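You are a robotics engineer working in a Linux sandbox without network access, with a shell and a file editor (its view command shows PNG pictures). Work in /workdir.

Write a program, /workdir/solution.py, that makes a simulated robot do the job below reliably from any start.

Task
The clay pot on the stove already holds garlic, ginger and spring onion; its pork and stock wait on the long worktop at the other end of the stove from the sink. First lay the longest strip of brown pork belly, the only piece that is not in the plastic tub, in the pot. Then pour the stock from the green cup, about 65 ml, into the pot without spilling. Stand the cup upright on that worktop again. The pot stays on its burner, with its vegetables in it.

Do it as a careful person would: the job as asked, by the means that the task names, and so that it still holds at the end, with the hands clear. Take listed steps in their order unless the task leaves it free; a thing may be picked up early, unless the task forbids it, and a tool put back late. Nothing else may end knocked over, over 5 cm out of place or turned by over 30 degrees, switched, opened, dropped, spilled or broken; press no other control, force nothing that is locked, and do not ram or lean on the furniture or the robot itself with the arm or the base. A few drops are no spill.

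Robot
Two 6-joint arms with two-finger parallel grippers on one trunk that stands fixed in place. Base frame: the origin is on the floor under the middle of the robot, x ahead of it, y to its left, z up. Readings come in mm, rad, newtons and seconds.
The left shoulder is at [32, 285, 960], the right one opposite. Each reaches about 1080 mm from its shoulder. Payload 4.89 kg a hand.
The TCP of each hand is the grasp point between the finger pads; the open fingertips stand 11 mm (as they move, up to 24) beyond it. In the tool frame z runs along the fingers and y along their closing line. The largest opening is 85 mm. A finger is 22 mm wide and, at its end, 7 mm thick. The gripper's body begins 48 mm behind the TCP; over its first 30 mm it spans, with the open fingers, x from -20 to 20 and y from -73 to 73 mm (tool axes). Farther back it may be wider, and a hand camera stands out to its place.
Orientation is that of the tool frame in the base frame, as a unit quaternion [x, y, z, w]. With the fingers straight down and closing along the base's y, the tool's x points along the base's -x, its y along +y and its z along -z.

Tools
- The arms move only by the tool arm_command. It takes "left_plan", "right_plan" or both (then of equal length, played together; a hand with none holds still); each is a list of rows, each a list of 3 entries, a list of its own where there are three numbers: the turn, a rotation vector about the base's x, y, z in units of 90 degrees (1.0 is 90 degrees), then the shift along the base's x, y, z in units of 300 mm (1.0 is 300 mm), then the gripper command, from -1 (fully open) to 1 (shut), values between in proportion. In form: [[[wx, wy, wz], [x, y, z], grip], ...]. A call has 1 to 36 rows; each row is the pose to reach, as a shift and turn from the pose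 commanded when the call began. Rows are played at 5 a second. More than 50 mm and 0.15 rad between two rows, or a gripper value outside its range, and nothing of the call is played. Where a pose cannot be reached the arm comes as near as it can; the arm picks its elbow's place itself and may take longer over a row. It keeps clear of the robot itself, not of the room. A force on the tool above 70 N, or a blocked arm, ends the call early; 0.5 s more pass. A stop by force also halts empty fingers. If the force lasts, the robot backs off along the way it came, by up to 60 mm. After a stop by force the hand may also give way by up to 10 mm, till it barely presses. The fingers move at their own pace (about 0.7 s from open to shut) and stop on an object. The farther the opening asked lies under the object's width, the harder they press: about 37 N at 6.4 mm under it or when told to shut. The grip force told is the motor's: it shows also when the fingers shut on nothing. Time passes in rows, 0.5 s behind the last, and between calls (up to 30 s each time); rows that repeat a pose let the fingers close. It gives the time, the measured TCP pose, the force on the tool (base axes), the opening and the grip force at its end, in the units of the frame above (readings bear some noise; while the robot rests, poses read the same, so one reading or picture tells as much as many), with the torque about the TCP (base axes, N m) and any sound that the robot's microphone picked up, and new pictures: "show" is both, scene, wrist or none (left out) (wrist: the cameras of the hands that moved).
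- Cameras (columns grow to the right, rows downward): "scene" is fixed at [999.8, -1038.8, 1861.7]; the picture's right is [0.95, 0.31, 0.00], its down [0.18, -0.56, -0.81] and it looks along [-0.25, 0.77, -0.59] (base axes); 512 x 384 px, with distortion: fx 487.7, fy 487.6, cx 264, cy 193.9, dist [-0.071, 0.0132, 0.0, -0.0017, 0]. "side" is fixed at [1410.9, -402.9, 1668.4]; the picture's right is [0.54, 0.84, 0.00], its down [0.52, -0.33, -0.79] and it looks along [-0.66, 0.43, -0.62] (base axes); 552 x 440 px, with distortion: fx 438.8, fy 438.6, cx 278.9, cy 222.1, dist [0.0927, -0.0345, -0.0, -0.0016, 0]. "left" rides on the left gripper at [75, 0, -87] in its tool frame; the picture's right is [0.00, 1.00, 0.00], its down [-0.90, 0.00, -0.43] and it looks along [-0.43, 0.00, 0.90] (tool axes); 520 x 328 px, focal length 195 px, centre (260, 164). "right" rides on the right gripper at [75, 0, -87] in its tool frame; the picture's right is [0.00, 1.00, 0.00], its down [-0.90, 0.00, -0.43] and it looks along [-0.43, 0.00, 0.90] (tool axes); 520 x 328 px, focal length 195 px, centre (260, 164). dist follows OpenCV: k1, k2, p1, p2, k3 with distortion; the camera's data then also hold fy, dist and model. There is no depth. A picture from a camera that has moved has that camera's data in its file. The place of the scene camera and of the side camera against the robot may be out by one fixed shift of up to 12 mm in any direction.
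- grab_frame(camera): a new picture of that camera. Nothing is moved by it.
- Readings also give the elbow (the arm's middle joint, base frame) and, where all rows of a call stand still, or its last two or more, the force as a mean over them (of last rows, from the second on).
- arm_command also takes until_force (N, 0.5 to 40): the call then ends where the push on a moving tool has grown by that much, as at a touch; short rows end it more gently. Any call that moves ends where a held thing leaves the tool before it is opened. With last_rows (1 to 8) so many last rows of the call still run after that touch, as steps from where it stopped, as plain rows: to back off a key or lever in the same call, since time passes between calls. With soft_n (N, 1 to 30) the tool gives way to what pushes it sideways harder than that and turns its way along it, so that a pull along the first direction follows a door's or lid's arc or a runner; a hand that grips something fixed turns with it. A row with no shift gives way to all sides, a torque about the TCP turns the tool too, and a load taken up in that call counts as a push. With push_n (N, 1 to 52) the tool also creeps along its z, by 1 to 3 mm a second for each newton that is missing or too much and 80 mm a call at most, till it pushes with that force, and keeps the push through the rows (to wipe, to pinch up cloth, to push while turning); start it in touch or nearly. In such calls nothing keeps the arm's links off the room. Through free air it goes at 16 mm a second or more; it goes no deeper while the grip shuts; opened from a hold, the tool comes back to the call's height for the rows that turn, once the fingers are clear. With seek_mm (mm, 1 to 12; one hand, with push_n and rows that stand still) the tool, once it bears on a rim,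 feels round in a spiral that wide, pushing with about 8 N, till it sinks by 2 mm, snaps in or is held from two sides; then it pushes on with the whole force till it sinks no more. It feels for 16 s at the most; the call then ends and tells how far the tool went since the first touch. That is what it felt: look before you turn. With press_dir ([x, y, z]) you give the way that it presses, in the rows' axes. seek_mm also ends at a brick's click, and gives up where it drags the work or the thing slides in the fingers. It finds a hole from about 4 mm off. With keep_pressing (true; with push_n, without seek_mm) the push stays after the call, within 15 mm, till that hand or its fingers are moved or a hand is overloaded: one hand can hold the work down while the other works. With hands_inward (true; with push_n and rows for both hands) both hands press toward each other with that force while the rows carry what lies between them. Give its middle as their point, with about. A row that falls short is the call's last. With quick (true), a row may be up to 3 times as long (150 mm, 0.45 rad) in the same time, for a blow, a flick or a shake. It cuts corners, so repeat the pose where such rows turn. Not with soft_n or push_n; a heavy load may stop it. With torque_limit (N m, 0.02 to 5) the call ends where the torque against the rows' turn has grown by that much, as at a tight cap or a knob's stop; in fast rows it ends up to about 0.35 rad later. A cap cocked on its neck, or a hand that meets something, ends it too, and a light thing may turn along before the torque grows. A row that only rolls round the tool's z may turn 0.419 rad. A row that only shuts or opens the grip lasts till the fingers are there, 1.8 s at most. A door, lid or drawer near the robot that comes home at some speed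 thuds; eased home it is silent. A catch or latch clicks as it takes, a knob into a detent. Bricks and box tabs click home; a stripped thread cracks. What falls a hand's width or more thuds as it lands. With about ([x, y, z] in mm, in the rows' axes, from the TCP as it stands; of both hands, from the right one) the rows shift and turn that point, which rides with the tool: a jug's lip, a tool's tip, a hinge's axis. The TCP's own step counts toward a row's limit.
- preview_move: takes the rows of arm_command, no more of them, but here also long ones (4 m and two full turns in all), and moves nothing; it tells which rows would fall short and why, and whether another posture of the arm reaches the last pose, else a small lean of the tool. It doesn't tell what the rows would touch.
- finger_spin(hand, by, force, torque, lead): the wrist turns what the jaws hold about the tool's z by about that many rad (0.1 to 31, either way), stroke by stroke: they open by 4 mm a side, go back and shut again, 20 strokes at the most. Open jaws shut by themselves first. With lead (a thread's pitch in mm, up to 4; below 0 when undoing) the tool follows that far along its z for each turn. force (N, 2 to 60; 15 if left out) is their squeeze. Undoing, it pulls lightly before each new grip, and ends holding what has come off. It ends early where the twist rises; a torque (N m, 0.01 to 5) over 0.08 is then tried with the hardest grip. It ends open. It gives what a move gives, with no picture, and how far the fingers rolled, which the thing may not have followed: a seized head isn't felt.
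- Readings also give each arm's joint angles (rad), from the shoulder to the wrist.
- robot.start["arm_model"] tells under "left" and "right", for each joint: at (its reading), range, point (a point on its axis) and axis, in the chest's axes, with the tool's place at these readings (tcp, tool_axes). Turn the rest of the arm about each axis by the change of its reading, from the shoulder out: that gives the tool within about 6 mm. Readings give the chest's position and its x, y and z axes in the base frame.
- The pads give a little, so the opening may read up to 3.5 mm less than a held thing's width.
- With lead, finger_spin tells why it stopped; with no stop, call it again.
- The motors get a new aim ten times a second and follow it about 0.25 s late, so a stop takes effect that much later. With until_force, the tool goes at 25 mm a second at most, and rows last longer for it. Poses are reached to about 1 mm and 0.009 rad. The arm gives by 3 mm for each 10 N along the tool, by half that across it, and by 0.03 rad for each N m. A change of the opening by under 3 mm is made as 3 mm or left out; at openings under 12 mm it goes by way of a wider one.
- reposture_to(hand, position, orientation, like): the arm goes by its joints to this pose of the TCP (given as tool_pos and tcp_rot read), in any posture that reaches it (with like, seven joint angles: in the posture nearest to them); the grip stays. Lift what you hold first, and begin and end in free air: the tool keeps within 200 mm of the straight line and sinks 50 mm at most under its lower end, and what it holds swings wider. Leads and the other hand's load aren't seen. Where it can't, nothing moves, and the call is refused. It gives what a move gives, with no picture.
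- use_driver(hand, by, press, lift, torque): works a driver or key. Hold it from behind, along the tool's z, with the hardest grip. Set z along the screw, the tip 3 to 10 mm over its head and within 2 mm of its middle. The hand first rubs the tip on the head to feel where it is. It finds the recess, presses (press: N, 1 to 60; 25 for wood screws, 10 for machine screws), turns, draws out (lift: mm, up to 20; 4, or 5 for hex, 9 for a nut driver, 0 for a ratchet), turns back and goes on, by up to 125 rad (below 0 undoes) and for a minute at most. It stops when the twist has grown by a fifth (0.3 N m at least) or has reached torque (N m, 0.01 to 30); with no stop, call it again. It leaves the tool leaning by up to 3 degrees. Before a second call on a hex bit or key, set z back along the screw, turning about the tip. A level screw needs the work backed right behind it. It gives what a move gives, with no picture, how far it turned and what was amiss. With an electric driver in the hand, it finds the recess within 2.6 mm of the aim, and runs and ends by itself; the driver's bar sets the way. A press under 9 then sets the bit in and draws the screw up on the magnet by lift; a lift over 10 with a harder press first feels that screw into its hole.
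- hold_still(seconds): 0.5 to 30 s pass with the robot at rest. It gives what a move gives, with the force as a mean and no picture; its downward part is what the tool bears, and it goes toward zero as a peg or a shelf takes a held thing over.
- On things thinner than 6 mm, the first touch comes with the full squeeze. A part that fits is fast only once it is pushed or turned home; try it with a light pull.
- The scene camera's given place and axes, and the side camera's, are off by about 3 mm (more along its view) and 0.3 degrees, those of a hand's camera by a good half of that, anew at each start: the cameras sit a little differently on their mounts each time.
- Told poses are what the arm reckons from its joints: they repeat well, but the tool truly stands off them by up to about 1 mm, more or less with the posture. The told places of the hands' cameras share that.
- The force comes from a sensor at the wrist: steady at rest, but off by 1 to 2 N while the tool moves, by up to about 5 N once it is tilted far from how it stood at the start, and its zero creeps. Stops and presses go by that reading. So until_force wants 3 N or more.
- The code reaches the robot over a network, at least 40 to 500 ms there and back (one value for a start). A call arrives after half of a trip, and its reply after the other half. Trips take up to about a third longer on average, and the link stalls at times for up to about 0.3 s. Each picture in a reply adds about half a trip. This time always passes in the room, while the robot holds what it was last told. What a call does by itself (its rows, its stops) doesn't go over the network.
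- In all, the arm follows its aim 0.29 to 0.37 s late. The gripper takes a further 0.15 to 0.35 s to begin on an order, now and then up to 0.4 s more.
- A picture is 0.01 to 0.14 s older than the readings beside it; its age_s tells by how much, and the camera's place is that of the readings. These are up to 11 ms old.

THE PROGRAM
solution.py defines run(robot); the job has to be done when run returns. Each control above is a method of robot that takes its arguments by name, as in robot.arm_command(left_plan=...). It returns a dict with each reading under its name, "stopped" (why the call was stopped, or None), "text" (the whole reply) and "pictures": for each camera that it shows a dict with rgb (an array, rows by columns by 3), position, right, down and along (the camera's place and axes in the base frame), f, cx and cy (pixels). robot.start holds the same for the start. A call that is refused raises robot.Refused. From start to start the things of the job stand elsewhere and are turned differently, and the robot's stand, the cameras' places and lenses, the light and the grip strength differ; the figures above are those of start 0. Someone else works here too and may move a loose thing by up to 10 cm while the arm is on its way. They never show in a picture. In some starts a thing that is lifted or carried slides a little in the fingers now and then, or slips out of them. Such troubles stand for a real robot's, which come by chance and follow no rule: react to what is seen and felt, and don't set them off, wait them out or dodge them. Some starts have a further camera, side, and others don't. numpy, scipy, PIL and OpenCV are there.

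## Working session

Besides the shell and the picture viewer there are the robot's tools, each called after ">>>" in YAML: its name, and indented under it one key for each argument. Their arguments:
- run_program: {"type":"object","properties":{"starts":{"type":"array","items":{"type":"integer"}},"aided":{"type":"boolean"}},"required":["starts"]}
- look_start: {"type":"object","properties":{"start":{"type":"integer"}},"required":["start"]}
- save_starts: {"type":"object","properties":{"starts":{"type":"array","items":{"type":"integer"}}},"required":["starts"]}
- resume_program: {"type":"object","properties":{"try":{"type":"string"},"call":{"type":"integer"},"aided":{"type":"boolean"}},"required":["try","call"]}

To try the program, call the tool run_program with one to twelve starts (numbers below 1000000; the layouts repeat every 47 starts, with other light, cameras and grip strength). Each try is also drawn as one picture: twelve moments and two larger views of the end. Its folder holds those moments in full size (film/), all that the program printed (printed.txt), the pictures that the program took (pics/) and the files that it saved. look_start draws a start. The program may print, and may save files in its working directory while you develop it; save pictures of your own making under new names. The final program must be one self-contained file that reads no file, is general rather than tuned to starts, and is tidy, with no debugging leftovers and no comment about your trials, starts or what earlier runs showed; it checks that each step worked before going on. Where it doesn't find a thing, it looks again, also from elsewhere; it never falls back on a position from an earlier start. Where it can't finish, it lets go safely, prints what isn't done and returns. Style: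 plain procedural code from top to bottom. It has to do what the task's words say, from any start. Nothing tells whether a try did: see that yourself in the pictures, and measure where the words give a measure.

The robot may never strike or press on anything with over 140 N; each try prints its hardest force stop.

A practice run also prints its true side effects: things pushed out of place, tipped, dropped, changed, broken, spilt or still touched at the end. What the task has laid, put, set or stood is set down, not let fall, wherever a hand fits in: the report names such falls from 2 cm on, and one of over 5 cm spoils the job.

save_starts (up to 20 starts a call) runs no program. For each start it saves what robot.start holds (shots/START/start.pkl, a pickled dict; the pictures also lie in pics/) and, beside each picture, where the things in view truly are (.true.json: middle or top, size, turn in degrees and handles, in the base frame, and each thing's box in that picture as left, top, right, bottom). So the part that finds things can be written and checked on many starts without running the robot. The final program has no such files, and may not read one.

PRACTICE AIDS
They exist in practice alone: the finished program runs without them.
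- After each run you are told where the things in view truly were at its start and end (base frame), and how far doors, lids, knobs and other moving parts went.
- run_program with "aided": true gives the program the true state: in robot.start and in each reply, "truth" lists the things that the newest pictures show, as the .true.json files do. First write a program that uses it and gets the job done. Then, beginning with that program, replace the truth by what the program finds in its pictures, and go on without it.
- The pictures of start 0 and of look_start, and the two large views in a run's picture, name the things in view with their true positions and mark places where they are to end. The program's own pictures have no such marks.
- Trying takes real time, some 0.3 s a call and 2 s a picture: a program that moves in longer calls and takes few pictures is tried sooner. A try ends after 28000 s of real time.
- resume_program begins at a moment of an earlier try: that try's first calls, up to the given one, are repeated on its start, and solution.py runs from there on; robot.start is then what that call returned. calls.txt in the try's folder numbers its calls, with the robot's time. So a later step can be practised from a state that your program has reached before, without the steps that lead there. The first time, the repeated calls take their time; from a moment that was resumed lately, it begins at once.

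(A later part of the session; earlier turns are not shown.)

>>> run_program:
  starts: [8,141,152,36,5,4]
  aided: true

```text
start 8: the program ran to its end; ended at 106 s after 41 calls; force stops 0; side effects: none; picture: runs/021_start8/film.png
truly, at the start (base frame, mm): long pork belly strip middle [797.0, -126.0, 934.0], turned 1.0 degrees; clay pot middle [742.0, 248.0, 993.0], turned -135.0 degrees; green cup middle [973.0, -207.0, 935.0], turned 127.0 degrees; worktop top [615.0, -700.0, 910.0], turned -135.0 degrees; pork belly cube middle [404.0, -477.0, 935.0], turned -130.0 degrees; narrow pork belly strip middle [458.0, -486.0, 935.0], turned -43.0 degrees
truly, at the end (base frame, mm): long pork belly strip middle [735.0, 252.0, 981.0], turned -38.0 degrees; clay pot middle [742.0, 248.0, 993.0], turned -135.0 degrees; green cup middle [792.0, -107.0, 935.0], turned 127.0 degrees; worktop top [615.0, -700.0, 910.0], turned -135.0 degrees; spring onion piece middle [686.0, 231.0, 966.0], turned -50.0 degrees; spring onion piece middle [717.0, 195.0, 959.0], turned 152.0 degrees; spring onion piece middle [712.0, 183.0, 956.0], turned -34.0 degrees; ginger slice middle [725.0, 218.0, 956.0], turned -132.0 degrees; spring onion piece middle [679.0, 255.0, 957.0], turned 59.0 degrees; garlic clove middle [681.0, 269.0, 952.0], turned -130.0 degrees; spring onion piece middle [746.0, 225.0, 953.0], turned 59.0 degrees; spring onion piece middle [684.0, 287.0, 958.0], turned 53.0 degrees; ginger slice middle [795.0, 204.0, 970.0], turned -131.0 degrees; ginger slice middle [670.0, 301.0, 963.0], turned -146.0 degrees; spring onion piece middle [756.0, 273.0, 968.0], turned 122.0 degrees; spring onion piece middle [724.0, 271.0,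 952.0], turned 97.0 degrees
Done.

start 141: the program ran to its end; ended at 93 s after 39 calls; force stops 0; side effects: none; picture: runs/021_start141/film.png
truly, at the start (base frame, mm): long pork belly strip middle [692.0, -145.0, 934.0], turned 60.0 degrees; clay pot middle [742.0, 248.0, 993.0], turned -135.0 degrees; green cup middle [973.0, -207.0, 935.0], turned 127.0 degrees; worktop top [615.0, -700.0, 910.0], turned -135.0 degrees; ginger slice middle [670.0, 301.0, 963.0], turned -146.0 degrees; oven dial middle [439.0, 286.0, 866.0], turned to 0.0 degrees (shut 0.0, open 270.0); garlic clove middle [672.0, 256.0, 954.0], turned 156.0 degrees; spring onion piece middle [684.0, 288.0, 959.0], turned 50.0 degrees
truly, at the end (base frame, mm): long pork belly strip middle [734.0, 251.0, 981.0], turned 144.0 degrees; clay pot middle [742.0, 248.0, 993.0], turned -135.0 degrees; green cup middle [774.0, -122.0, 935.0], turned 140.0 degrees; spring onion piece middle [744.0, 275.0, 1001.0], turned 143.0 degrees; spring onion piece middle [698.0, 183.0, 954.0], turned 153.0 degrees; spring onion piece middle [712.0, 186.0, 953.0], turned -28.0 degrees; spring onion piece middle [710.0, 204.0, 954.0], turned 139.0 degrees; ginger slice middle [671.0, 238.0, 954.0], turned -40.0 degrees; ginger slice middle [777.0, 179.0, 970.0], turned -113.0 degrees; spring onion piece middle [727.0, 238.0, 953.0], turned 91.0 degrees; garlic clove middle [682.0, 261.0, 952.0], turned -86.0 degrees; spring onion piece middle [715.0, 258.0, 953.0], turned 80.0 degrees; spring onion piece middle [703.0, 270.0, 953.0], turned 88.0 degrees; spring onion piece middle [752.0, 223.0, 953.0], turned 67.0 degrees; spring onion piece middle [682.0, 288.0, 958.0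], turned 52.0 degrees; ginger slice middle [670.0, 306.0, 964.0], turned -146.0 degrees
truly, parts that move: oven dial turns from 0 (shut) to 270 (open) degrees: 0 at the start, 0 to 0 on the way, 0 at the end
Done.

start 152: the program ran to its end; ended at 95 s after 39 calls; force stops 0; side effects: none; picture: runs/021_start152/film.png
truly, at the start (base frame, mm): long pork belly strip middle [712.0, -321.0, 934.0], turned -129.0 degrees; clay pot middle [813.0, 248.0, 993.0], turned -135.0 degrees; green cup middle [1044.0, -207.0, 935.0], turned 127.0 degrees; worktop top [686.0, -700.0, 910.0], turned -135.0 degrees
truly, at the end (base frame, mm): long pork belly strip middle [797.0, 249.0, 981.0], turned -38.0 degrees; clay pot middle [813.0, 248.0, 993.0], turned -135.0 degrees; green cup middle [844.0, -119.0, 935.0], turned 140.0 degrees; worktop top [686.0, -700.0, 910.0], turned -135.0 degrees; garlic clove middle [734.0, 226.0, 954.0], turned 115.0 degrees; spring onion piece middle [775.0, 191.0, 953.0], turned -26.0 degrees; spring onion piece middle [759.0, 223.0, 954.0], turned 124.0 degrees; spring onion piece middle [791.0, 172.0, 953.0], turned 150.0 degrees; ginger slice middle [813.0, 198.0, 955.0], turned -91.0 degrees; spring onion piece middle [776.0, 264.0, 953.0], turned 95.0 degrees; spring onion piece middle [817.0, 225.0, 953.0], turned 58.0 degrees; spring onion piece middle [753.0, 288.0, 958.0], turned 53.0 degrees; spring onion piece middle [805.0, 259.0, 953.0], turned 84.0 degrees; ginger slice middle [740.0, 301.0, 963.0], turned -145.0 degrees; spring onion piece middle [797.0, 272.0, 953.0], turned 82.0 degrees; ginger slice middle [871.0, 198.0, 969.0], turned -109.0 degrees
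truly, parts that move: front left burner knob turns from 0 (shut) to 270 (open) degrees: 0 at the start, 0 to 0 on the way, 0 at the end; cutlery drawer slides from 0 (shut) to 420 (open) mm: 0 at the start, 0 to 0 on the way, 0 at the end
Done.

start 36: the program crashed; ended at 222 s after 133 calls; force stops 0; side effects: none; picture: runs/021_start36/film.png
truly, at the start (base frame, mm): long pork belly strip middle [876.0, -50.0, 934.0], turned 127.0 degrees; clay pot middle [813.0, 318.0, 993.0], turned -135.0 degrees; green cup middle [1044.0, -136.0, 935.0], turned 127.0 degrees; worktop top [686.0, -629.0, 910.0], turned -135.0 degrees; oven dial middle [510.0, 357.0, 866.0], turned to 0.0 degrees (shut 0.0, open 270.0)
truly, at the end (base frame, mm): long pork belly strip middle [876.0, -50.0, 934.0], turned 127.0 degrees; clay pot middle [813.0, 318.0, 993.0], turned -135.0 degrees; green cup middle [1044.0, -136.0, 935.0], turned 127.0 degrees; worktop top [686.0, -629.0, 910.0], turned -135.0 degrees; peeled chestnut middle [955.0, 41.0, 963.0], turned 111.0 degrees; peeled chestnut middle [976.0, 52.0, 973.0], turned 46.0 degrees; peeled chestnut middle [946.0, 64.0, 944.0], turned 51.0 degrees; peeled chestnut middle [958.0, 16.0, 952.0], turned 127.0 degrees; peeled chestnut middle [984.0, 19.0, 966.0], turned -140.0 degrees; peeled chestnut middle [993.0, 75.0, 973.0], turned -8.0 degrees; peeled chestnut middle [979.0, 84.0, 959.0], turned 110.0 degrees; peeled chestnut middle [977.0, 58.0, 952.0], turned 51.0 degrees; peeled chestnut middle [965.0, 83.0, 942.0], turned -53.0 degrees; peeled chestnut middle [989.0, -4.0, 962.0], turned 118.0 degrees; peeled chestnut middle [1001.0, 41.0, 973.0], turned 126.0 degrees; peeled chestnut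 middle [990.0, 31.0, 948.0], turned 79.0 degrees
truly, parts that move: oven dial turns from 0 (shut) to 270 (open) degrees: 0 at the start, 0 to 0 on the way, 0 at the end; front left burner knob turns from 0 (shut) to 270 (open) degrees: 0 at the start, 0 to 0 on the way, 0 at the end; rear left burner knob turns from 0 (shut) to 270 (open) degrees: 0 at the start, 0 to 0 on the way, 0 at the end
Setback: the fingers did not get round the thing
Setback: there is no way to take hold
Setback: the fingers did not get round the thing
Setback: the fingers did not get round the thing
Setback: the fingers did not get round the thing
Not done: lay the pork in the pot; pour the stock into the pot; stand the cup on the worktop
Traceback (most recent call last):
  File "solution.py", line 856, in run
    try: _run(L)
         ~~~~^^^
  File "solution.py", line 865, in _run
    glide(arm, ((at_height(arm.pot - 110 * heading(44), 1140), leaning(pinch_azimuths(arm.links, arm.pot, side, 4))), 400), quick=True, show='wrist')
    ~~~~~^^^^^^^^^^^^^^^^^^^^^^^^^^^^^^^^^^^^^^^^^^^^^^^^^^^^^^^^^^^^^^^^^^^^^^^^^^^^^^^^^^^^^^^^^^^^^^^^^^^^^^^^^^^^^^^^^^^^^^^^^^^^^^^^^^^^^^^^^^^^
  File "solution.py", line 525, in glide
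    play(arm, *path_through(arm.links, tool_pose(arm.reply), stops), **options)
    ~~~~^^^^^^^^^^^^^^^^^^^^^^^^^^^^^^^^^^^^^^^^^^^^^^^^^^^^^^^^^^^^^^^^^^^^^^^
  File "solution.py", line 520, in play
    raise Setback("the arm fell short of its aim")
<run_path>.Setback: the arm fell short of its aim

start 5: the program ran to its end; ended at 95 s after 41 calls; force stops 0; side effects: none; picture: runs/021_start5/film.png
truly, at the start (base frame, mm): long pork belly strip middle [841.0, -72.0, 934.0], turned 158.0 degrees; clay pot middle [813.0, 318.0, 993.0], turned -135.0 degrees; green cup middle [1044.0, -136.0, 935.0], turned 127.0 degrees; worktop top [686.0, -629.0, 910.0], turned -135.0 degrees
truly, at the end (base frame, mm): long pork belly strip middle [799.0, 305.0, 982.0], turned 143.0 degrees; clay pot middle [812.0, 316.0, 993.0], turned -135.0 degrees; green cup middle [854.0, -46.0, 935.0], turned 131.0 degrees; worktop top [686.0, -629.0, 910.0], turned -135.0 degrees; ginger slice middle [756.0, 290.0, 955.0], turned -96.0 degrees; spring onion piece middle [783.0, 254.0, 954.0], turned -12.0 degrees; spring onion piece middle [793.0, 235.0, 954.0], turned -18.0 degrees; spring onion piece middle [774.0, 303.0, 957.0], turned 104.0 degrees; garlic clove middle [731.0, 320.0, 954.0], turned -177.0 degrees; spring onion piece middle [759.0, 333.0, 956.0], turned 85.0 degrees; spring onion piece middle [785.0, 318.0, 953.0], turned 95.0 degrees; spring onion piece middle [816.0, 292.0, 953.0], turned 60.0 degrees; ginger slice middle [744.0, 351.0, 955.0], turned -168.0 degrees; spring onion piece middle [807.0, 323.0, 952.0], turned 79.0 degrees; spring onion piece middle [768.0, 356.0, 953.0], turned -88.0 degrees; spring onion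 piece middle [818.0, 339.0, 959.0], turned 113.0 degrees
Done.

start 4: the program ran to its end; ended at 353 s after 193 calls; force stops 0; side effects: none; picture: runs/021_start4/film.png
truly, at the start (base frame, mm): long pork belly strip middle [676.0, -230.0, 934.0], turned -48.0 degrees; clay pot middle [778.0, 283.0, 993.0], turned -135.0 degrees; green cup middle [1008.0, -171.0, 935.0], turned 127.0 degrees; worktop top [651.0, -665.0, 910.0], turned -135.0 degrees; oven dial middle [474.0, 322.0, 866.0], turned to 0.0 degrees (shut 0.0, open 270.0); rear right burner knob middle [571.0, 225.0, 866.0], turned to 0.0 degrees (shut 0.0, open 270.0); ginger slice middle [706.0, 336.0, 963.0], turned -146.0 degrees; rear left burner knob middle [378.0, 419.0, 866.0], turned to 0.0 degrees (shut 0.0, open 270.0); garlic clove middle [707.0, 291.0, 954.0], turned 156.0 degrees; spring onion piece middle [719.0, 323.0, 959.0], turned 50.0 degrees; ginger slice middle [721.0, 269.0, 952.0], turned -135.0 degrees
truly, at the end (base frame, mm): long pork belly strip middle [676.0, -230.0, 934.0], turned -48.0 degrees; clay pot middle [778.0, 283.0, 993.0], turned -135.0 degrees; green cup middle [1008.0, -171.0, 935.0], turned 127.0 degrees; worktop top [651.0, -665.0, 910.0], turned -135.0 degrees; spring onion piece middle [736.0, 236.0, 954.0], turned -68.0 degrees; spring onion piece middle [735.0, 251.0, 955.0], turned -62.0 degrees; ginger slice middle [721.0, 269.0, 952.0], turned -135.0 degrees; spring onion piece middle [741.0, 271.0, 956.0], turned 106.0 degrees; garlic clove middle [707.0, 291.0, 954.0], turned 156.0 degrees; spring onion piece middle [783.0, 261.0, 953.0], turned 58.0 degrees; spring onion piece middle [719.0, 323.0,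 959.0], turned 50.0 degrees; spring onion piece middle [763.0, 303.0, 956.0], turned 91.0 degrees; spring onion piece middle [769.0, 290.0, 952.0], turned 77.0 degrees; spring onion piece middle [744.0, 309.0, 952.0], turned 100.0 degrees; ginger slice middle [706.0, 336.0, 963.0], turned -146.0 degrees; spring onion piece middle [733.0, 322.0, 953.0], turned -86.0 degrees
truly, parts that move: oven dial turns from 0 (shut) to 270 (open) degrees: 0 at the start, 0 to 0 on the way, 0 at the end; rear right burner knob turns from 0 (shut) to 270 (open) degrees: 0 at the start, 0 to 0 on the way, 0 at the end; rear left burner knob turns from 0 (shut) to 270 (open) degrees: 0 at the start, 0 to 0 on the way, 0 at the end; front left burner knob turns from 0 (shut) to 270 (open) degrees: 0 at the start, 0 to 0 on the way, 0 at the end; cutlery drawer slides from 0 (shut) to 420 (open) mm: 0 at the start, 0 to 0 on the way, 0 at the end
Setback: the fingers did not get round the thing
Setback: the fingers did not get round the thing
Setback: the fingers did not get round the thing
Setback: the fingers did not get round the thing
Setback: the fingers did not get round the thing
Not done: lay the pork in the pot; pour the stock into the pot; stand the cup on the worktop
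```

```bash
cd /workdir/dev && wc -l p_*.py && cat p_base.py
```

```text
  101 p_base.py
    8 p_check.py
  352 p_job.py
   15 p_log.py
  158 p_plan.py
  231 p_see.py
  865 total
"""Lay the pork strip in the clay pot, pour the stock after it and stand the cup back on the worktop.

The right arm does the work, leaning outward for reach, with its camera above the fingers.
The cup is wider than the jaws, so it is pinched by its wall. Lengths are mm, angles degrees.
"""
import itertools
from types import SimpleNamespace

import cv2
import numpy as np
from scipy.optimize import minimize
from scipy.spatial.transform import Rotation

# Measures of the kitchen and of the things in it.
TOP_Z = 910.0
PORK_SIZE = np.array([150.0, 42.0, 48.0])
PORK_GRIP_HEIGHT = 33.0
CUP_RADIUS, CUP_HEIGHT, CUP_FLARE = 46.5, 51.0, 5.0
CUP_PROFILE = [(46.5, 0), (46, -11), (45, -21), (42.5, -31), (38, -41), (31, -49)]
POT_MOUTH, POT_MOUTH_Z, POT_OUTSIDE, POT_TOP_Z, POT_BED_Z = 146.0, 1035.0, 175.0, 1047.0, 963.0

# Loads travel at this height and this distance from the arm's base, in front of the tall things by the wall.
CARRY_Z, LANE = 1140.0, 820.0
# Where the hand looks from: bearing and distance from the arm's base, and height.
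LOOKOUTS = [(18, 470, 1320), (15, 680, 1240), (42, 600, 1280), (-5, 480, 1260)]
LEAN, WRIST_RADIUS = 38.0, 48.0
POUR_TILTS = np.arange(0.0, 101, 10)
PARKING = (340.0, 560.0)
FAR_LOOK, NEAR_LOOK = 200.0, 70.0
BRISK, FAST, SLOW = 380.0, 200.0, 50.0
HOVER = 18.0
ATTEMPTS = 5

UP = np.array([0.0, 0.0, 1.0])


class Setback(Exception):
    """An attempt at a step has failed; the text says why."""


# ---------------------------------------------------------------- geometry

def turn(axis, angle):
    return Rotation.from_rotvec(np.multiply.outer(np.radians(angle), axis)).as_matrix()


def yaw(angle):
    return turn(UP, angle)


def heading(angle):
    return yaw(angle)[..., 0]


def bearing(v):
    return np.degrees(np.arctan2(v[..., 1], v[..., 0]))


def wrap(angle, period=360):
    return (angle + period / 2) % period - period / 2


def at_height(p, z):
    return np.array([p[0], p[1], z], float)


def gap(a, b):
    """Distance seen from above."""
    return np.linalg.norm(np.asarray(a)[..., :2] - np.asarray(b)[..., :2], axis=-1)


def circle(radius, z, count=48):
    return radius * heading(np.arange(count) * 360 / count) + z * UP


def corners(xs, ys, zs):
    return np.array(list(itertools.product(xs, ys, zs)), float)


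def leaning(azimuth, lean=LEAN):
    """Tool axes with the fingers leaning from straight down toward the azimuth, the camera on top."""
    return yaw(azimuth) @ turn([0, 1, 0], -lean) @ np.diag([1.0, -1.0, -1.0])


def tool_pose(reply, hand="right"):
    return np.array(reply[hand + "_tool_pos"], float), Rotation.from_quat(reply[hand + "_tcp_rot"]).as_matrix()


def angle_between(axes, other):
    return np.degrees(Rotation.from_matrix(axes @ other.T).magnitude())


def hand_parts(opening):
    """Convex parts of a gripper in its tool frame: the two fingers with their links, and the palm."""
    half, tip = opening / 2, 24 - 13 * (opening / 85) ** 2
    finger = corners((-11, 11), (half, half + 8), (tip - 38, tip))
    inner = np.vstack([corners((-20, 20), (half + 2, half + 19), (tip - 46,)), corners((-20, 20), (5, 22), (-78,))])
    outer = np.vstack([corners((-14, 14), (half + 4, half + 30), (tip - 50,)), corners((-14, 14), (30, 73), (-78,))])
    side = [finger, inner, outer]
    return side + [part * [1, -1, 1] for part in side] + [corners((-22, 22), (-38, 38), (-78, -53))]
```

```bash
cd /workdir/dev && cat p_see.py
```

```text
# ---------------------------------------------------------------- seeing

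def project(view, points):
    """Pixel positions and depths of base-frame points."""
    q = (points - view["position"]) @ np.array([view["right"], view["down"], view["along"]]).T
    depth = q[..., 2]
    x, y = q[..., 0] / np.maximum(depth, 1), q[..., 1] / np.maximum(depth, 1)
    k1, k2, p1, p2, k3 = view.get("dist", np.zeros(5))
    r2 = np.minimum(x * x + y * y, 1.0)
    gain = 1 + r2 * (k1 + r2 * (k2 + r2 * k3))
    u = x * gain + 2 * p1 * x * y + p2 * (r2 + 2 * x * x)
    v = y * gain + 2 * p2 * x * y + p1 * (r2 + 2 * y * y)
    return np.stack([view["cx"] + view["f"] * u, view["cy"] + view.get("fy", view["f"]) * v], -1), depth


def silhouette(view, points, shape):
    """Mask of the convex hull of the points in the picture, with soft edges."""
    mask = np.zeros(shape, np.uint8)
    hull = cv2.convexHull(np.clip(project(view, points)[0], -2000, 2000).astype(np.float32))
    cv2.fillConvexPoly(mask, np.round(hull * 16).astype(np.int32), 255, cv2.LINE_AA, 4)
    return mask.astype(np.float32) / 255


def white_of(rgb):
    """Colour of the bright, nearly grey pixels: the worktop under this camera's cast and exposure."""
    pixels = rgb.reshape(-1, 3).astype(float) + 6
    grey = pixels[(pixels.max(1) < 1.4 * pixels.min(1)) & (pixels.max(1) < 258)]
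    return np.median(grey[grey[:, 1] > 0.7 * np.percentile(grey[:, 1], 97)], axis=0)


def make_view(reply, camera, white=None, load=()):
    """A picture with its camera's data and, per pixel, how much it looks like each thing (-1 to 1)."""
    view = dict(reply["pictures"][camera])
    rgb = cv2.GaussianBlur(view["rgb"].astype(np.float32), (0, 0), 0.8) + 6
    own = white_of(view["rgb"])
    view["white"] = own if white is None else white
    clipped = np.clip((rgb.max(2) - 245) / 14, 0, 1)
    red = np.log(rgb[..., 0] / rgb[..., 1]) - np.log(view["white"][0] / view["white"][1]) * (1 - clipped)
    yellow = np.log(rgb[..., 1] / rgb[..., 2]) - np.log(view["white"][1] / view["white"][2]) * (1 - clipped)
    light = rgb[..., 1] / own[1]
    seen = np.ones(light.shape, np.float32)
    if camera in ("left", "right"):
        place, axes = tool_pose(reply, camera)
        for part in hand_parts(reply[camera + "_grip_width"]) + list(load):
            seen *= 1 - silhouette(view, place + part @ axes.T, seen.shape)
        seen = cv2.erode(seen, np.ones((5, 5), np.uint8))

    def all_of(*margins):
        return np.clip(np.minimum.reduce(margins), -1, 1).astype(np.float32) * seen

    grain = cv2.GaussianBlur(np.log(light).astype(np.float32), (0, 0), 1.0)
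    slope = np.hypot(*np.gradient(grain))
    view.update(seen=seen, yellow=yellow.astype(np.float32), light=light.astype(np.float32))
    view["brown"] = all_of((red + 0.1 * np.clip(0.4 - light, 0, 1) - 0.2) / 0.08, (0.8 - light) / 0.15)
    view["green"] = all_of((-red - 0.06 + 0.25 * np.clip(yellow, 0, 0.3)) / 0.04, (yellow + 0.02) / 0.04, (0.7 + red) / 0.1)
    glare = rgb[..., 0] / max(np.percentile(rgb[..., 0], 99), 200)
    view["clay"] = all_of((glare - 0.4) / 0.12, np.maximum((red + yellow - 0.25) / 0.1, np.minimum((glare - 0.9) / 0.05, 0.6)))
    view["pale"] = all_of((light - 0.45) / 0.1, (0.2 - abs(red)) / 0.05, (0.22 - abs(yellow)) / 0.05)
    view["bare"] = all_of(view["pale"], (0.035 - slope) / 0.01)
    return view


def from_above(view, layer, centre, half, step):
    """A layer of the view laid onto the level plane through the centre; also the cells' places."""
    ticks = np.arange(-half, half + step / 2, step)
    cells = centre + np.stack(np.meshgrid(ticks, ticks, [0.0], indexing="ij"), -1)[:, :, 0]
    pixels, depth = project(view, cells)
    pixels[depth < 20] = -10
    return cv2.remap(view[layer], pixels.astype(np.float32), None, cv2.INTER_LINEAR), cells


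def stencil(step, half, test):
    """Averaging kernel over the cells (x, y) that pass the test."""
    ticks = np.arange(-(half // step), half // step + 1) * step
    mask = test(*np.meshgrid(ticks, ticks, indexing="ij")).astype(np.float32)
    return mask / mask.sum()


def ring(step, inner, outer):
    return stencil(step, outer, lambda x, y: (np.hypot(x, y) >= inner) & (np.hypot(x, y) <= outer))


def bar(step, angle, outer, inner=(-1, -1)):
    """Averaging kernel over a turned rectangle (half length, half width), less the inner one."""
    def within(x, y, size):
        c, s = heading(angle)[:2]
        return (abs(x * c + y * s) <= size[0]) & (abs(y * c - x * s) <= size[1])

    return stencil(step, np.hypot(*outer), lambda x, y: within(x, y, outer) & ~within(x, y, inner))


def mean_under(grid, kernel):
    return cv2.filter2D(grid, -1, kernel, borderType=cv2.BORDER_CONSTANT)


def fit_outline(view, layer, shape_at, steps):
    """Parameters, about zero, for which the silhouette of shape_at(parameters) best covers the layer."""
    def misfit(x):
        return -float((silhouette(view, shape_at(x), view[layer].shape) * view[layer]).sum())

    x = np.zeros(len(steps))
    for scale in (1.0, 0.3):
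        simplex = x + np.vstack([np.zeros(len(steps)), np.diag(steps) * scale])
        x = minimize(misfit, x, method="Nelder-Mead",
                     options={"initial_simplex": simplex, "xatol": 0.15, "fatol": 2, "maxfev": 200}).x
    return x


def agreement(view, layer, shape, margin=12):
    """Share of the shape in sight, and the share of the layer's colour inside it and in a band around it."""
    inside = silhouette(view, shape, view[layer].shape)
    wider = np.vstack([shape + offset for offset in circle(margin, 0, 8)])
    band = (silhouette(view, wider, inside.shape) - inside).clip(0, 1) * view["seen"]
    area = cv2.contourArea(cv2.convexHull(project(view, shape)[0].astype(np.float32)))
    inside = inside * view["seen"]
    hits = view[layer] > 0
    return inside.sum() / max(area, 1), inside[hits].sum() / (inside.sum() + 1), band[hits].sum() / (band.sum() + 1)


def pork_shape(place, angle):
    length, width, height = PORK_SIZE / 2
    outline = np.vstack([corners((-length + 8, length - 8), (-width, width), (-height + 3, height - 4)),
                         corners((-length, length), (-width + 8, width - 8), (-height + 3, height - 4))])
    return place + outline @ yaw(angle).T


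def find_pork(view, near, radius):
    """Middle and direction of a brown strip of the right length that lies by itself on the worktop."""
    step, z, angles = 4, TOP_Z + PORK_SIZE[2] / 2, np.arange(0, 180, 10)
    brown, cells = from_above(view, "brown", at_height(near, z + 10), radius + 120, step)
    pale, _ = from_above(view, "pale", at_height(near, z + 10), radius + 120, step)
    core = np.array([mean_under(brown, bar(step, angle, (72, 18))) for angle in angles])
    border = np.array([mean_under(pale, bar(step, angle, (102, 52), (88, 36))) for angle in angles])
    score = (np.minimum(core + 0.4, border + 0.45) + 0.3 * core) * (gap(cells, near) < radius)
    for _ in range(3):
        if score.max() < 0.5:
            break
        best = np.unravel_index(score.argmax(), score.shape)
        place, angle = at_height(cells[best[1:]], z), angles[best[0]]
        score[:, gap(cells, place) < 100] = 0
        x = fit_outline(view, "brown", lambda x: pork_shape(place + [x[0], x[1], 0], angle + x[2]), [5, 5, 5])
        place, angle = place + [x[0], x[1], 0], angle + x[2]
        in_sight, inside, outside = agreement(view, "brown", pork_shape(place, angle))
        if in_sight > 0.45 and inside > 0.45 and outside < 0.2:
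            return place, angle
    return None


def cup_shape(rim, growth=0.0):
    return rim + np.vstack([circle(radius + growth, z) for radius, z in CUP_PROFILE])


def find_cup(view, near, radius):
    """Middle of the rim, and the handle's direction, of a green cup that stands upright on the worktop."""
    step = 3
    green, cells = from_above(view, "green", at_height(near, TOP_Z + CUP_HEIGHT - 10), radius + 80, step)
    seen, _ = from_above(view, "seen", at_height(near, TOP_Z + CUP_HEIGHT - 10), radius + 80, step)
    within, around = (mean_under(green, kernel) / np.maximum(mean_under(seen, kernel), 0.55)
                      for kernel in (ring(step, 0, 44), ring(step, 58, 75)))
    score = within - around
    score[gap(cells, near) > radius] = -1
    if score.max() < 1.12:
        return None
    rim = at_height(cells.reshape(-1, 3)[score.argmax()], TOP_Z + CUP_HEIGHT)
    x = fit_outline(view, "green", lambda x: cup_shape(rim + [x[0], x[1], 0], np.clip(x[2], -5, 2)), [4, 4, -2])
    rim = rim + [x[0], x[1], 0]
    in_sight, inside, outside = agreement(view, "green", cup_shape(rim))
    return (rim, find_handle(view, rim)) if in_sight > 0.5 and inside > 0.5 and outside < 0.4 else None


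def find_handle(view, rim):
    """Direction of the cup's handle: a narrow green ridge that stands out from the cup's outline."""
    beside = view["seen"] * (1 - silhouette(view, cup_shape(rim), view["seen"].shape))
    loop = np.array([[r, 0, z] for r, z in ((52, -12), (57, -12), (62, -13), (66, -18), (67, -24), (65, -30), (60, -35), (54, -37))])
    angles = np.arange(0, 360, 2)
    pixels = project(view, rim + np.einsum("aij,pj->api", yaw(angles), loop))[0].astype(np.float32)
    green = cv2.remap((view["green"] + 1) / 2 * beside, pixels, None, cv2.INTER_LINEAR)
    ridge = (green - np.maximum(np.roll(green, 7, 0), np.roll(green, -7, 0))).clip(0, 1).sum(1)
    ridge = ridge + np.roll(ridge, 1) + np.roll(ridge, -1)
    return angles[ridge.argmax()] if ridge.max() > 2.5 else None


def find_pot(view, near, radius):
    """Middle of the rim of the pot: a wide disc of pale clay with a dark edge."""
    step = 5
    clay, cells = from_above(view, "clay", at_height(near, POT_MOUTH_Z), radius + 190, step)
    score = mean_under(clay, ring(step, 100, POT_MOUTH)) - mean_under(clay, ring(step, POT_MOUTH + 6, 185))
    score[gap(cells, near) > radius] = -1
    if score.max() < 0.7:
        return None
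    rim = cells.reshape(-1, 3)[score.argmax()]
    x = fit_outline(view, "clay", lambda x: rim + circle(POT_MOUTH, 0) + [x[0], x[1], 0], [5, 5])
    rim = rim + [x[0], x[1], 0]
    in_sight, inside, outside = agreement(view, "clay", rim + circle(POT_MOUTH, 0), 25)
    return rim if in_sight > 0.5 and inside > 0.5 and outside < 0.3 else None


def shade_in_pot(view, pot):
    """Where the inside of the pot is dark (1) against its clay (0), seen from above."""
    light, cells = from_above(view, "light", at_height(pot, POT_BED_Z + 30), 140, 4)
    inside = gap(cells, pot) < 130
    return (np.clip((0.55 - light / np.percentile(light[inside], 75)) / 0.12, 0, 1) * inside).astype(np.float32)


def pork_in_pot(shade, shade_before):
    """Whether a dark strip of the pork's size has come into the pot."""
    new = shade * (1 - 0.7 * shade_before)
    middle = slice(len(new) // 2 - 13, len(new) // 2 + 14)
    return max(mean_under(new, bar(4, angle, (68, 15)))[middle, middle].max() for angle in range(0, 180, 10)) > 0.68


def free_spots(view, near, radius):
    """Places on the worktop, each with its distance from the nearest thing or edge."""
    step = 5
    bare, cells = from_above(view, "bare", at_height(near, TOP_Z), radius, step)
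    room = step * cv2.distanceTransform(np.pad(bare > 0, 1).astype(np.uint8), cv2.DIST_L2, 5)[1:-1, 1:-1]
    wide = room > CUP_RADIUS + 12
    return cells[wide], room[wide]


def stock_in_cup(view, rim):
    """Whether the floor of the upright cup is yellower than its wall."""
    def yellowness(points):
        pixels = project(view, rim + points)[0][None].astype(np.float32)
        yellow, seen = (cv2.remap(view[layer], pixels, None, cv2.INTER_LINEAR) for layer in ("yellow", "seen"))
        return np.median(yellow[seen > 0.9])

    floor = np.vstack([circle(radius, -36) for radius in (6, 12, 18)])
    wall = np.vstack([circle(40.5, z) for z in (-8, -12, -16)])
    return yellowness(floor) - yellowness(wall) > 0.12
```

```bash
cd /workdir/dev && cat p_plan.py
```

```text
# ---------------------------------------------------------------- planning

def arm_links(start):
    """The base of the right arm and the lengths of its links, from the robot's own model."""
    model = start["arm_model"]["right"]
    points = np.array(model["point"]) + start["chest position"]
    tcp, along = np.array(model["tcp"]) + start["chest position"], np.array(model["tool_axes"][2])
    normal = np.array(model["axis"][1])
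    hand = (tcp - points[5]) @ along
    wrist = tcp - hand * along
    upper, fore, link = (np.linalg.norm(np.cross(v, normal))
                         for v in (points[3] - points[1], points[4] - points[3], wrist - points[4]))
    return SimpleNamespace(base=points[0], span=upper + fore, side=(wrist - points[0]) @ normal, link=link, hand=hand)


def posture(links, place, axes):
    """How the arm stands for a tool pose: spare reach, wrist roll (rad), wrist bend and the wrist's joints."""
    along = axes[..., 2]
    last = place - links.hand * along
    swing = bearing(last - links.base) - np.degrees(np.arcsin(np.minimum(links.side / gap(last, links.base), 1)))
    normal = heading(swing + 90)
    middle_axis = np.cross(along, normal)
    bend = np.linalg.norm(middle_axis, axis=-1)
    middle_axis = middle_axis / bend[..., None]
    middle = last - links.link * middle_axis
    first = middle - links.side * normal
    roll = np.arctan2((middle_axis * axes[..., 1]).sum(-1), -(middle_axis * axes[..., 0]).sum(-1))
    spare = links.span - np.linalg.norm(first - links.base, axis=-1)
    joints = [first - 30 * normal, first + 50 * normal, middle, middle - 25 * middle_axis, last, last + 100 * along]
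    return SimpleNamespace(spare=spare, roll=roll, bend=bend, joints=joints)


def reachable(links, place, axes, margin=1.0):
    """Whether the pose keeps clear of the stretched arm, of the roll's end stop and of the flat wrist."""
    state = posture(links, place, axes)
    return (state.spare > 3 + 7 * margin) & (abs(state.roll) < 3.05 - 0.04 * margin) & (state.bend > 0.3 + 0.1 * margin)


def roll_side(links, place, axes):
    """The camera is on top near both ends of the wrist's roll; this tells which end a pose is at."""
    return np.sign(posture(links, place, axes).roll)


def at_level(links, place, axes, z):
    """The pose at height z over the place, drawn in toward the arm's base as far as its reach requires."""
    options = at_height(place, z) - np.outer(np.arange(0, 300, 2), heading(bearing(place - links.base)))
    return options[np.argmax(posture(links, options, axes).spare > 10)], axes


def backed_off(links, pose, distance):
    """The pose drawn back along the fingers, from where the camera sees what lies before them."""
    place = pose[0] - distance * pose[1][:, 2]
    return at_level(links, place, pose[1], place[2])


def path_through(links, pose, stops):
    """Rows of tool poses through the stops (pose, speed), in arcs about the arm's base, with eased ends."""
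    own = yaw(-bearing(pose[0] - links.base)) @ pose[1]

    def polar(place, axes):
        angle = bearing(place - links.base)
        return [angle, gap(place, links.base), place[2], *Rotation.from_matrix(yaw(-angle) @ axes @ own.T).as_rotvec()]

    knots, times = [polar(*pose)], [0.0]
    for goal, speed in stops:
        times.append(times[-1] + max(np.linalg.norm(goal[0] - pose[0]), 6 * angle_between(goal[1], pose[1]), 1) / speed)
        knots.append(polar(*goal))
        pose = goal
    ticks = np.arange(-2, np.ceil(5 * times[-1]) + 4) / 5
    angle, radius, z, *spin = [np.convolve(np.interp(ticks, times, knot), np.ones(4) / 4, "valid") for knot in zip(*knots)]
    places = at_height(links.base, 0) + radius[:, None] * heading(angle) + np.outer(z, UP)
    return places, yaw(angle) @ Rotation.from_rotvec(np.transpose(spin)).as_matrix() @ own


def can_pick(links, pose):
    """Whether the hand can close in on the pose and lift from it without crossing the roll's end stop."""
    near = pose[0] - NEAR_LOOK * pose[1][:, 2], pose[1]
    poses = [pose, near, backed_off(links, pose, FAR_LOOK), at_level(links, *pose, CARRY_Z)]
    return all(reachable(links, *p) and roll_side(links, *p) == roll_side(links, *pose) for p in poses)


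def pork_grasps(links, pork):
    """Tool poses across the middle of the strip, the most upright first."""
    place, angle = at_height(pork[0], TOP_Z + PORK_GRIP_HEIGHT), pork[1]
    ends = sorted((angle, angle + 180), key=lambda end: abs(wrap(end - bearing(place - links.base))))
    poses = [(place, leaning(end, lean)) for lean in (0, 10, -10, 20, -20, 30, -30) for end in ends]
    return [pose for pose in poses if can_pick(links, pose)]


def pork_bed(links, pot, grasp):
    """Tool pose that lays the strip crosswise through the middle of the pot, where it holds the vegetables down.

    For reach the strip is tipped onto its near edge, never so far that it would not settle back flat.
    """
    outward = bearing(pot - links.base) + 8
    level = yaw(outward + 180 * (roll_side(links, *grasp) < 0) - bearing(grasp[1][:, 1])) @ grasp[1]
    half = PORK_SIZE[1] / 2 * heading(outward)
    for back, tip in itertools.product(range(0, 50, 5), range(0, 37, 2)):
        tipped = turn(heading(outward - 90), tip)
        edge = at_height(pot, POT_BED_Z) + yaw(outward) @ [-back, 6, 0] - half
        pose = edge + tipped @ (half + PORK_GRIP_HEIGHT * UP), tipped @ level
        if reachable(links, *pose) and wrist_clearance(links, *pose, pot) > 10:
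            return pose
    raise Setback("the middle of the pot is out of reach")


def pinch_pose(rim, cup_axes, side):
    """Tool pose that pinches the cup's wall on its right (side 1) or left (-1), well above the stock."""
    axes = turn([1, 0, 0], side * CUP_FLARE) @ leaning(0)
    return rim + cup_axes @ (np.array([9.0, -42.0 * side, -17.0]) - 24 * axes[:, 2]), cup_axes @ axes


def pinch_azimuths(links, place, side, skews):
    """Headings of the hand that lie so many degrees off the roll's end stop, toward the side that it pours to."""
    return bearing(place - links.base) - 9 + side * (11 + np.asarray(skews))


def cup_grasps(links, cup, sides):
    """Pinches that keep off the handle and leave the wrist free to roll for the pour, the best first."""
    rim, handle = cup
    poses = [pinch_pose(rim, yaw(azimuth), side)
             for side in sides for azimuth in pinch_azimuths(links, rim, side, range(0, 80, 4))
             if handle is None or abs(wrap(handle - azimuth + 90 * side)) > 38]
    return [pose for pose in poses if can_pick(links, pose)]


def pour_poses(lip, first_yaw, last_yaw, side):
    """Tool poses that tip the cup by each of POUR_TILTS about the point of its rim opposite the pinch."""
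    share = np.interp(POUR_TILTS, [10, 100], [0, 1])
    cup_axes = yaw(first_yaw + share * (last_yaw - first_yaw)) @ turn([-side, 0, 0], POUR_TILTS)
    heights = POT_TOP_Z + np.interp(POUR_TILTS, [0, 50, 100], [47, 38, 32])
    return pinch_pose(at_height(lip, 0) + np.outer(heights, UP) - side * CUP_RADIUS * cup_axes[..., 1], cup_axes, side)


def wrist_clearance(links, places, axes, pot):
    """Least distance of the wrist's joints from the pot with its handles and from the stove."""
    joints = np.array(posture(links, places, axes).joints)
    beside, above = gap(joints, pot) - POT_OUTSIDE, joints[..., 2] - POT_TOP_Z
    from_pot = np.hypot(beside.clip(0), above.clip(0))
    return min(from_pot.min(), joints[..., 2].min() - TOP_Z - 35) - WRIST_RADIUS


def plan_pour(links, pot, side):
    """The pour that lands nearest to the middle of the pot and keeps the wrist well clear of it, or None."""
    outward = bearing(pot - links.base)
    firsts, lasts = pinch_azimuths(links, pot, side, (0, 10, 20)), pinch_azimuths(links, pot, side, range(-2, 69, 10))
    best = (np.inf, None)
    for back, across, first, last in itertools.product(range(0, 71, 10), (0, 20, 40), firsts, lasts):
        lip = pot + yaw(outward) @ [-back, side * across, 0]
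        places, axes = pour_poses(lip, first, last, side)
        if reachable(links, places, axes).all():
            room = wrist_clearance(links, places, axes, pot)
            cost = gap(lip + 10 * heading(last + 90 * side), pot) - 1.5 * min(room, 45) + 0.1 * abs(last - first)
            if room > 12 and cost < best[0]:
                best = (cost, list(zip(places, axes)))
    return best[1]
```

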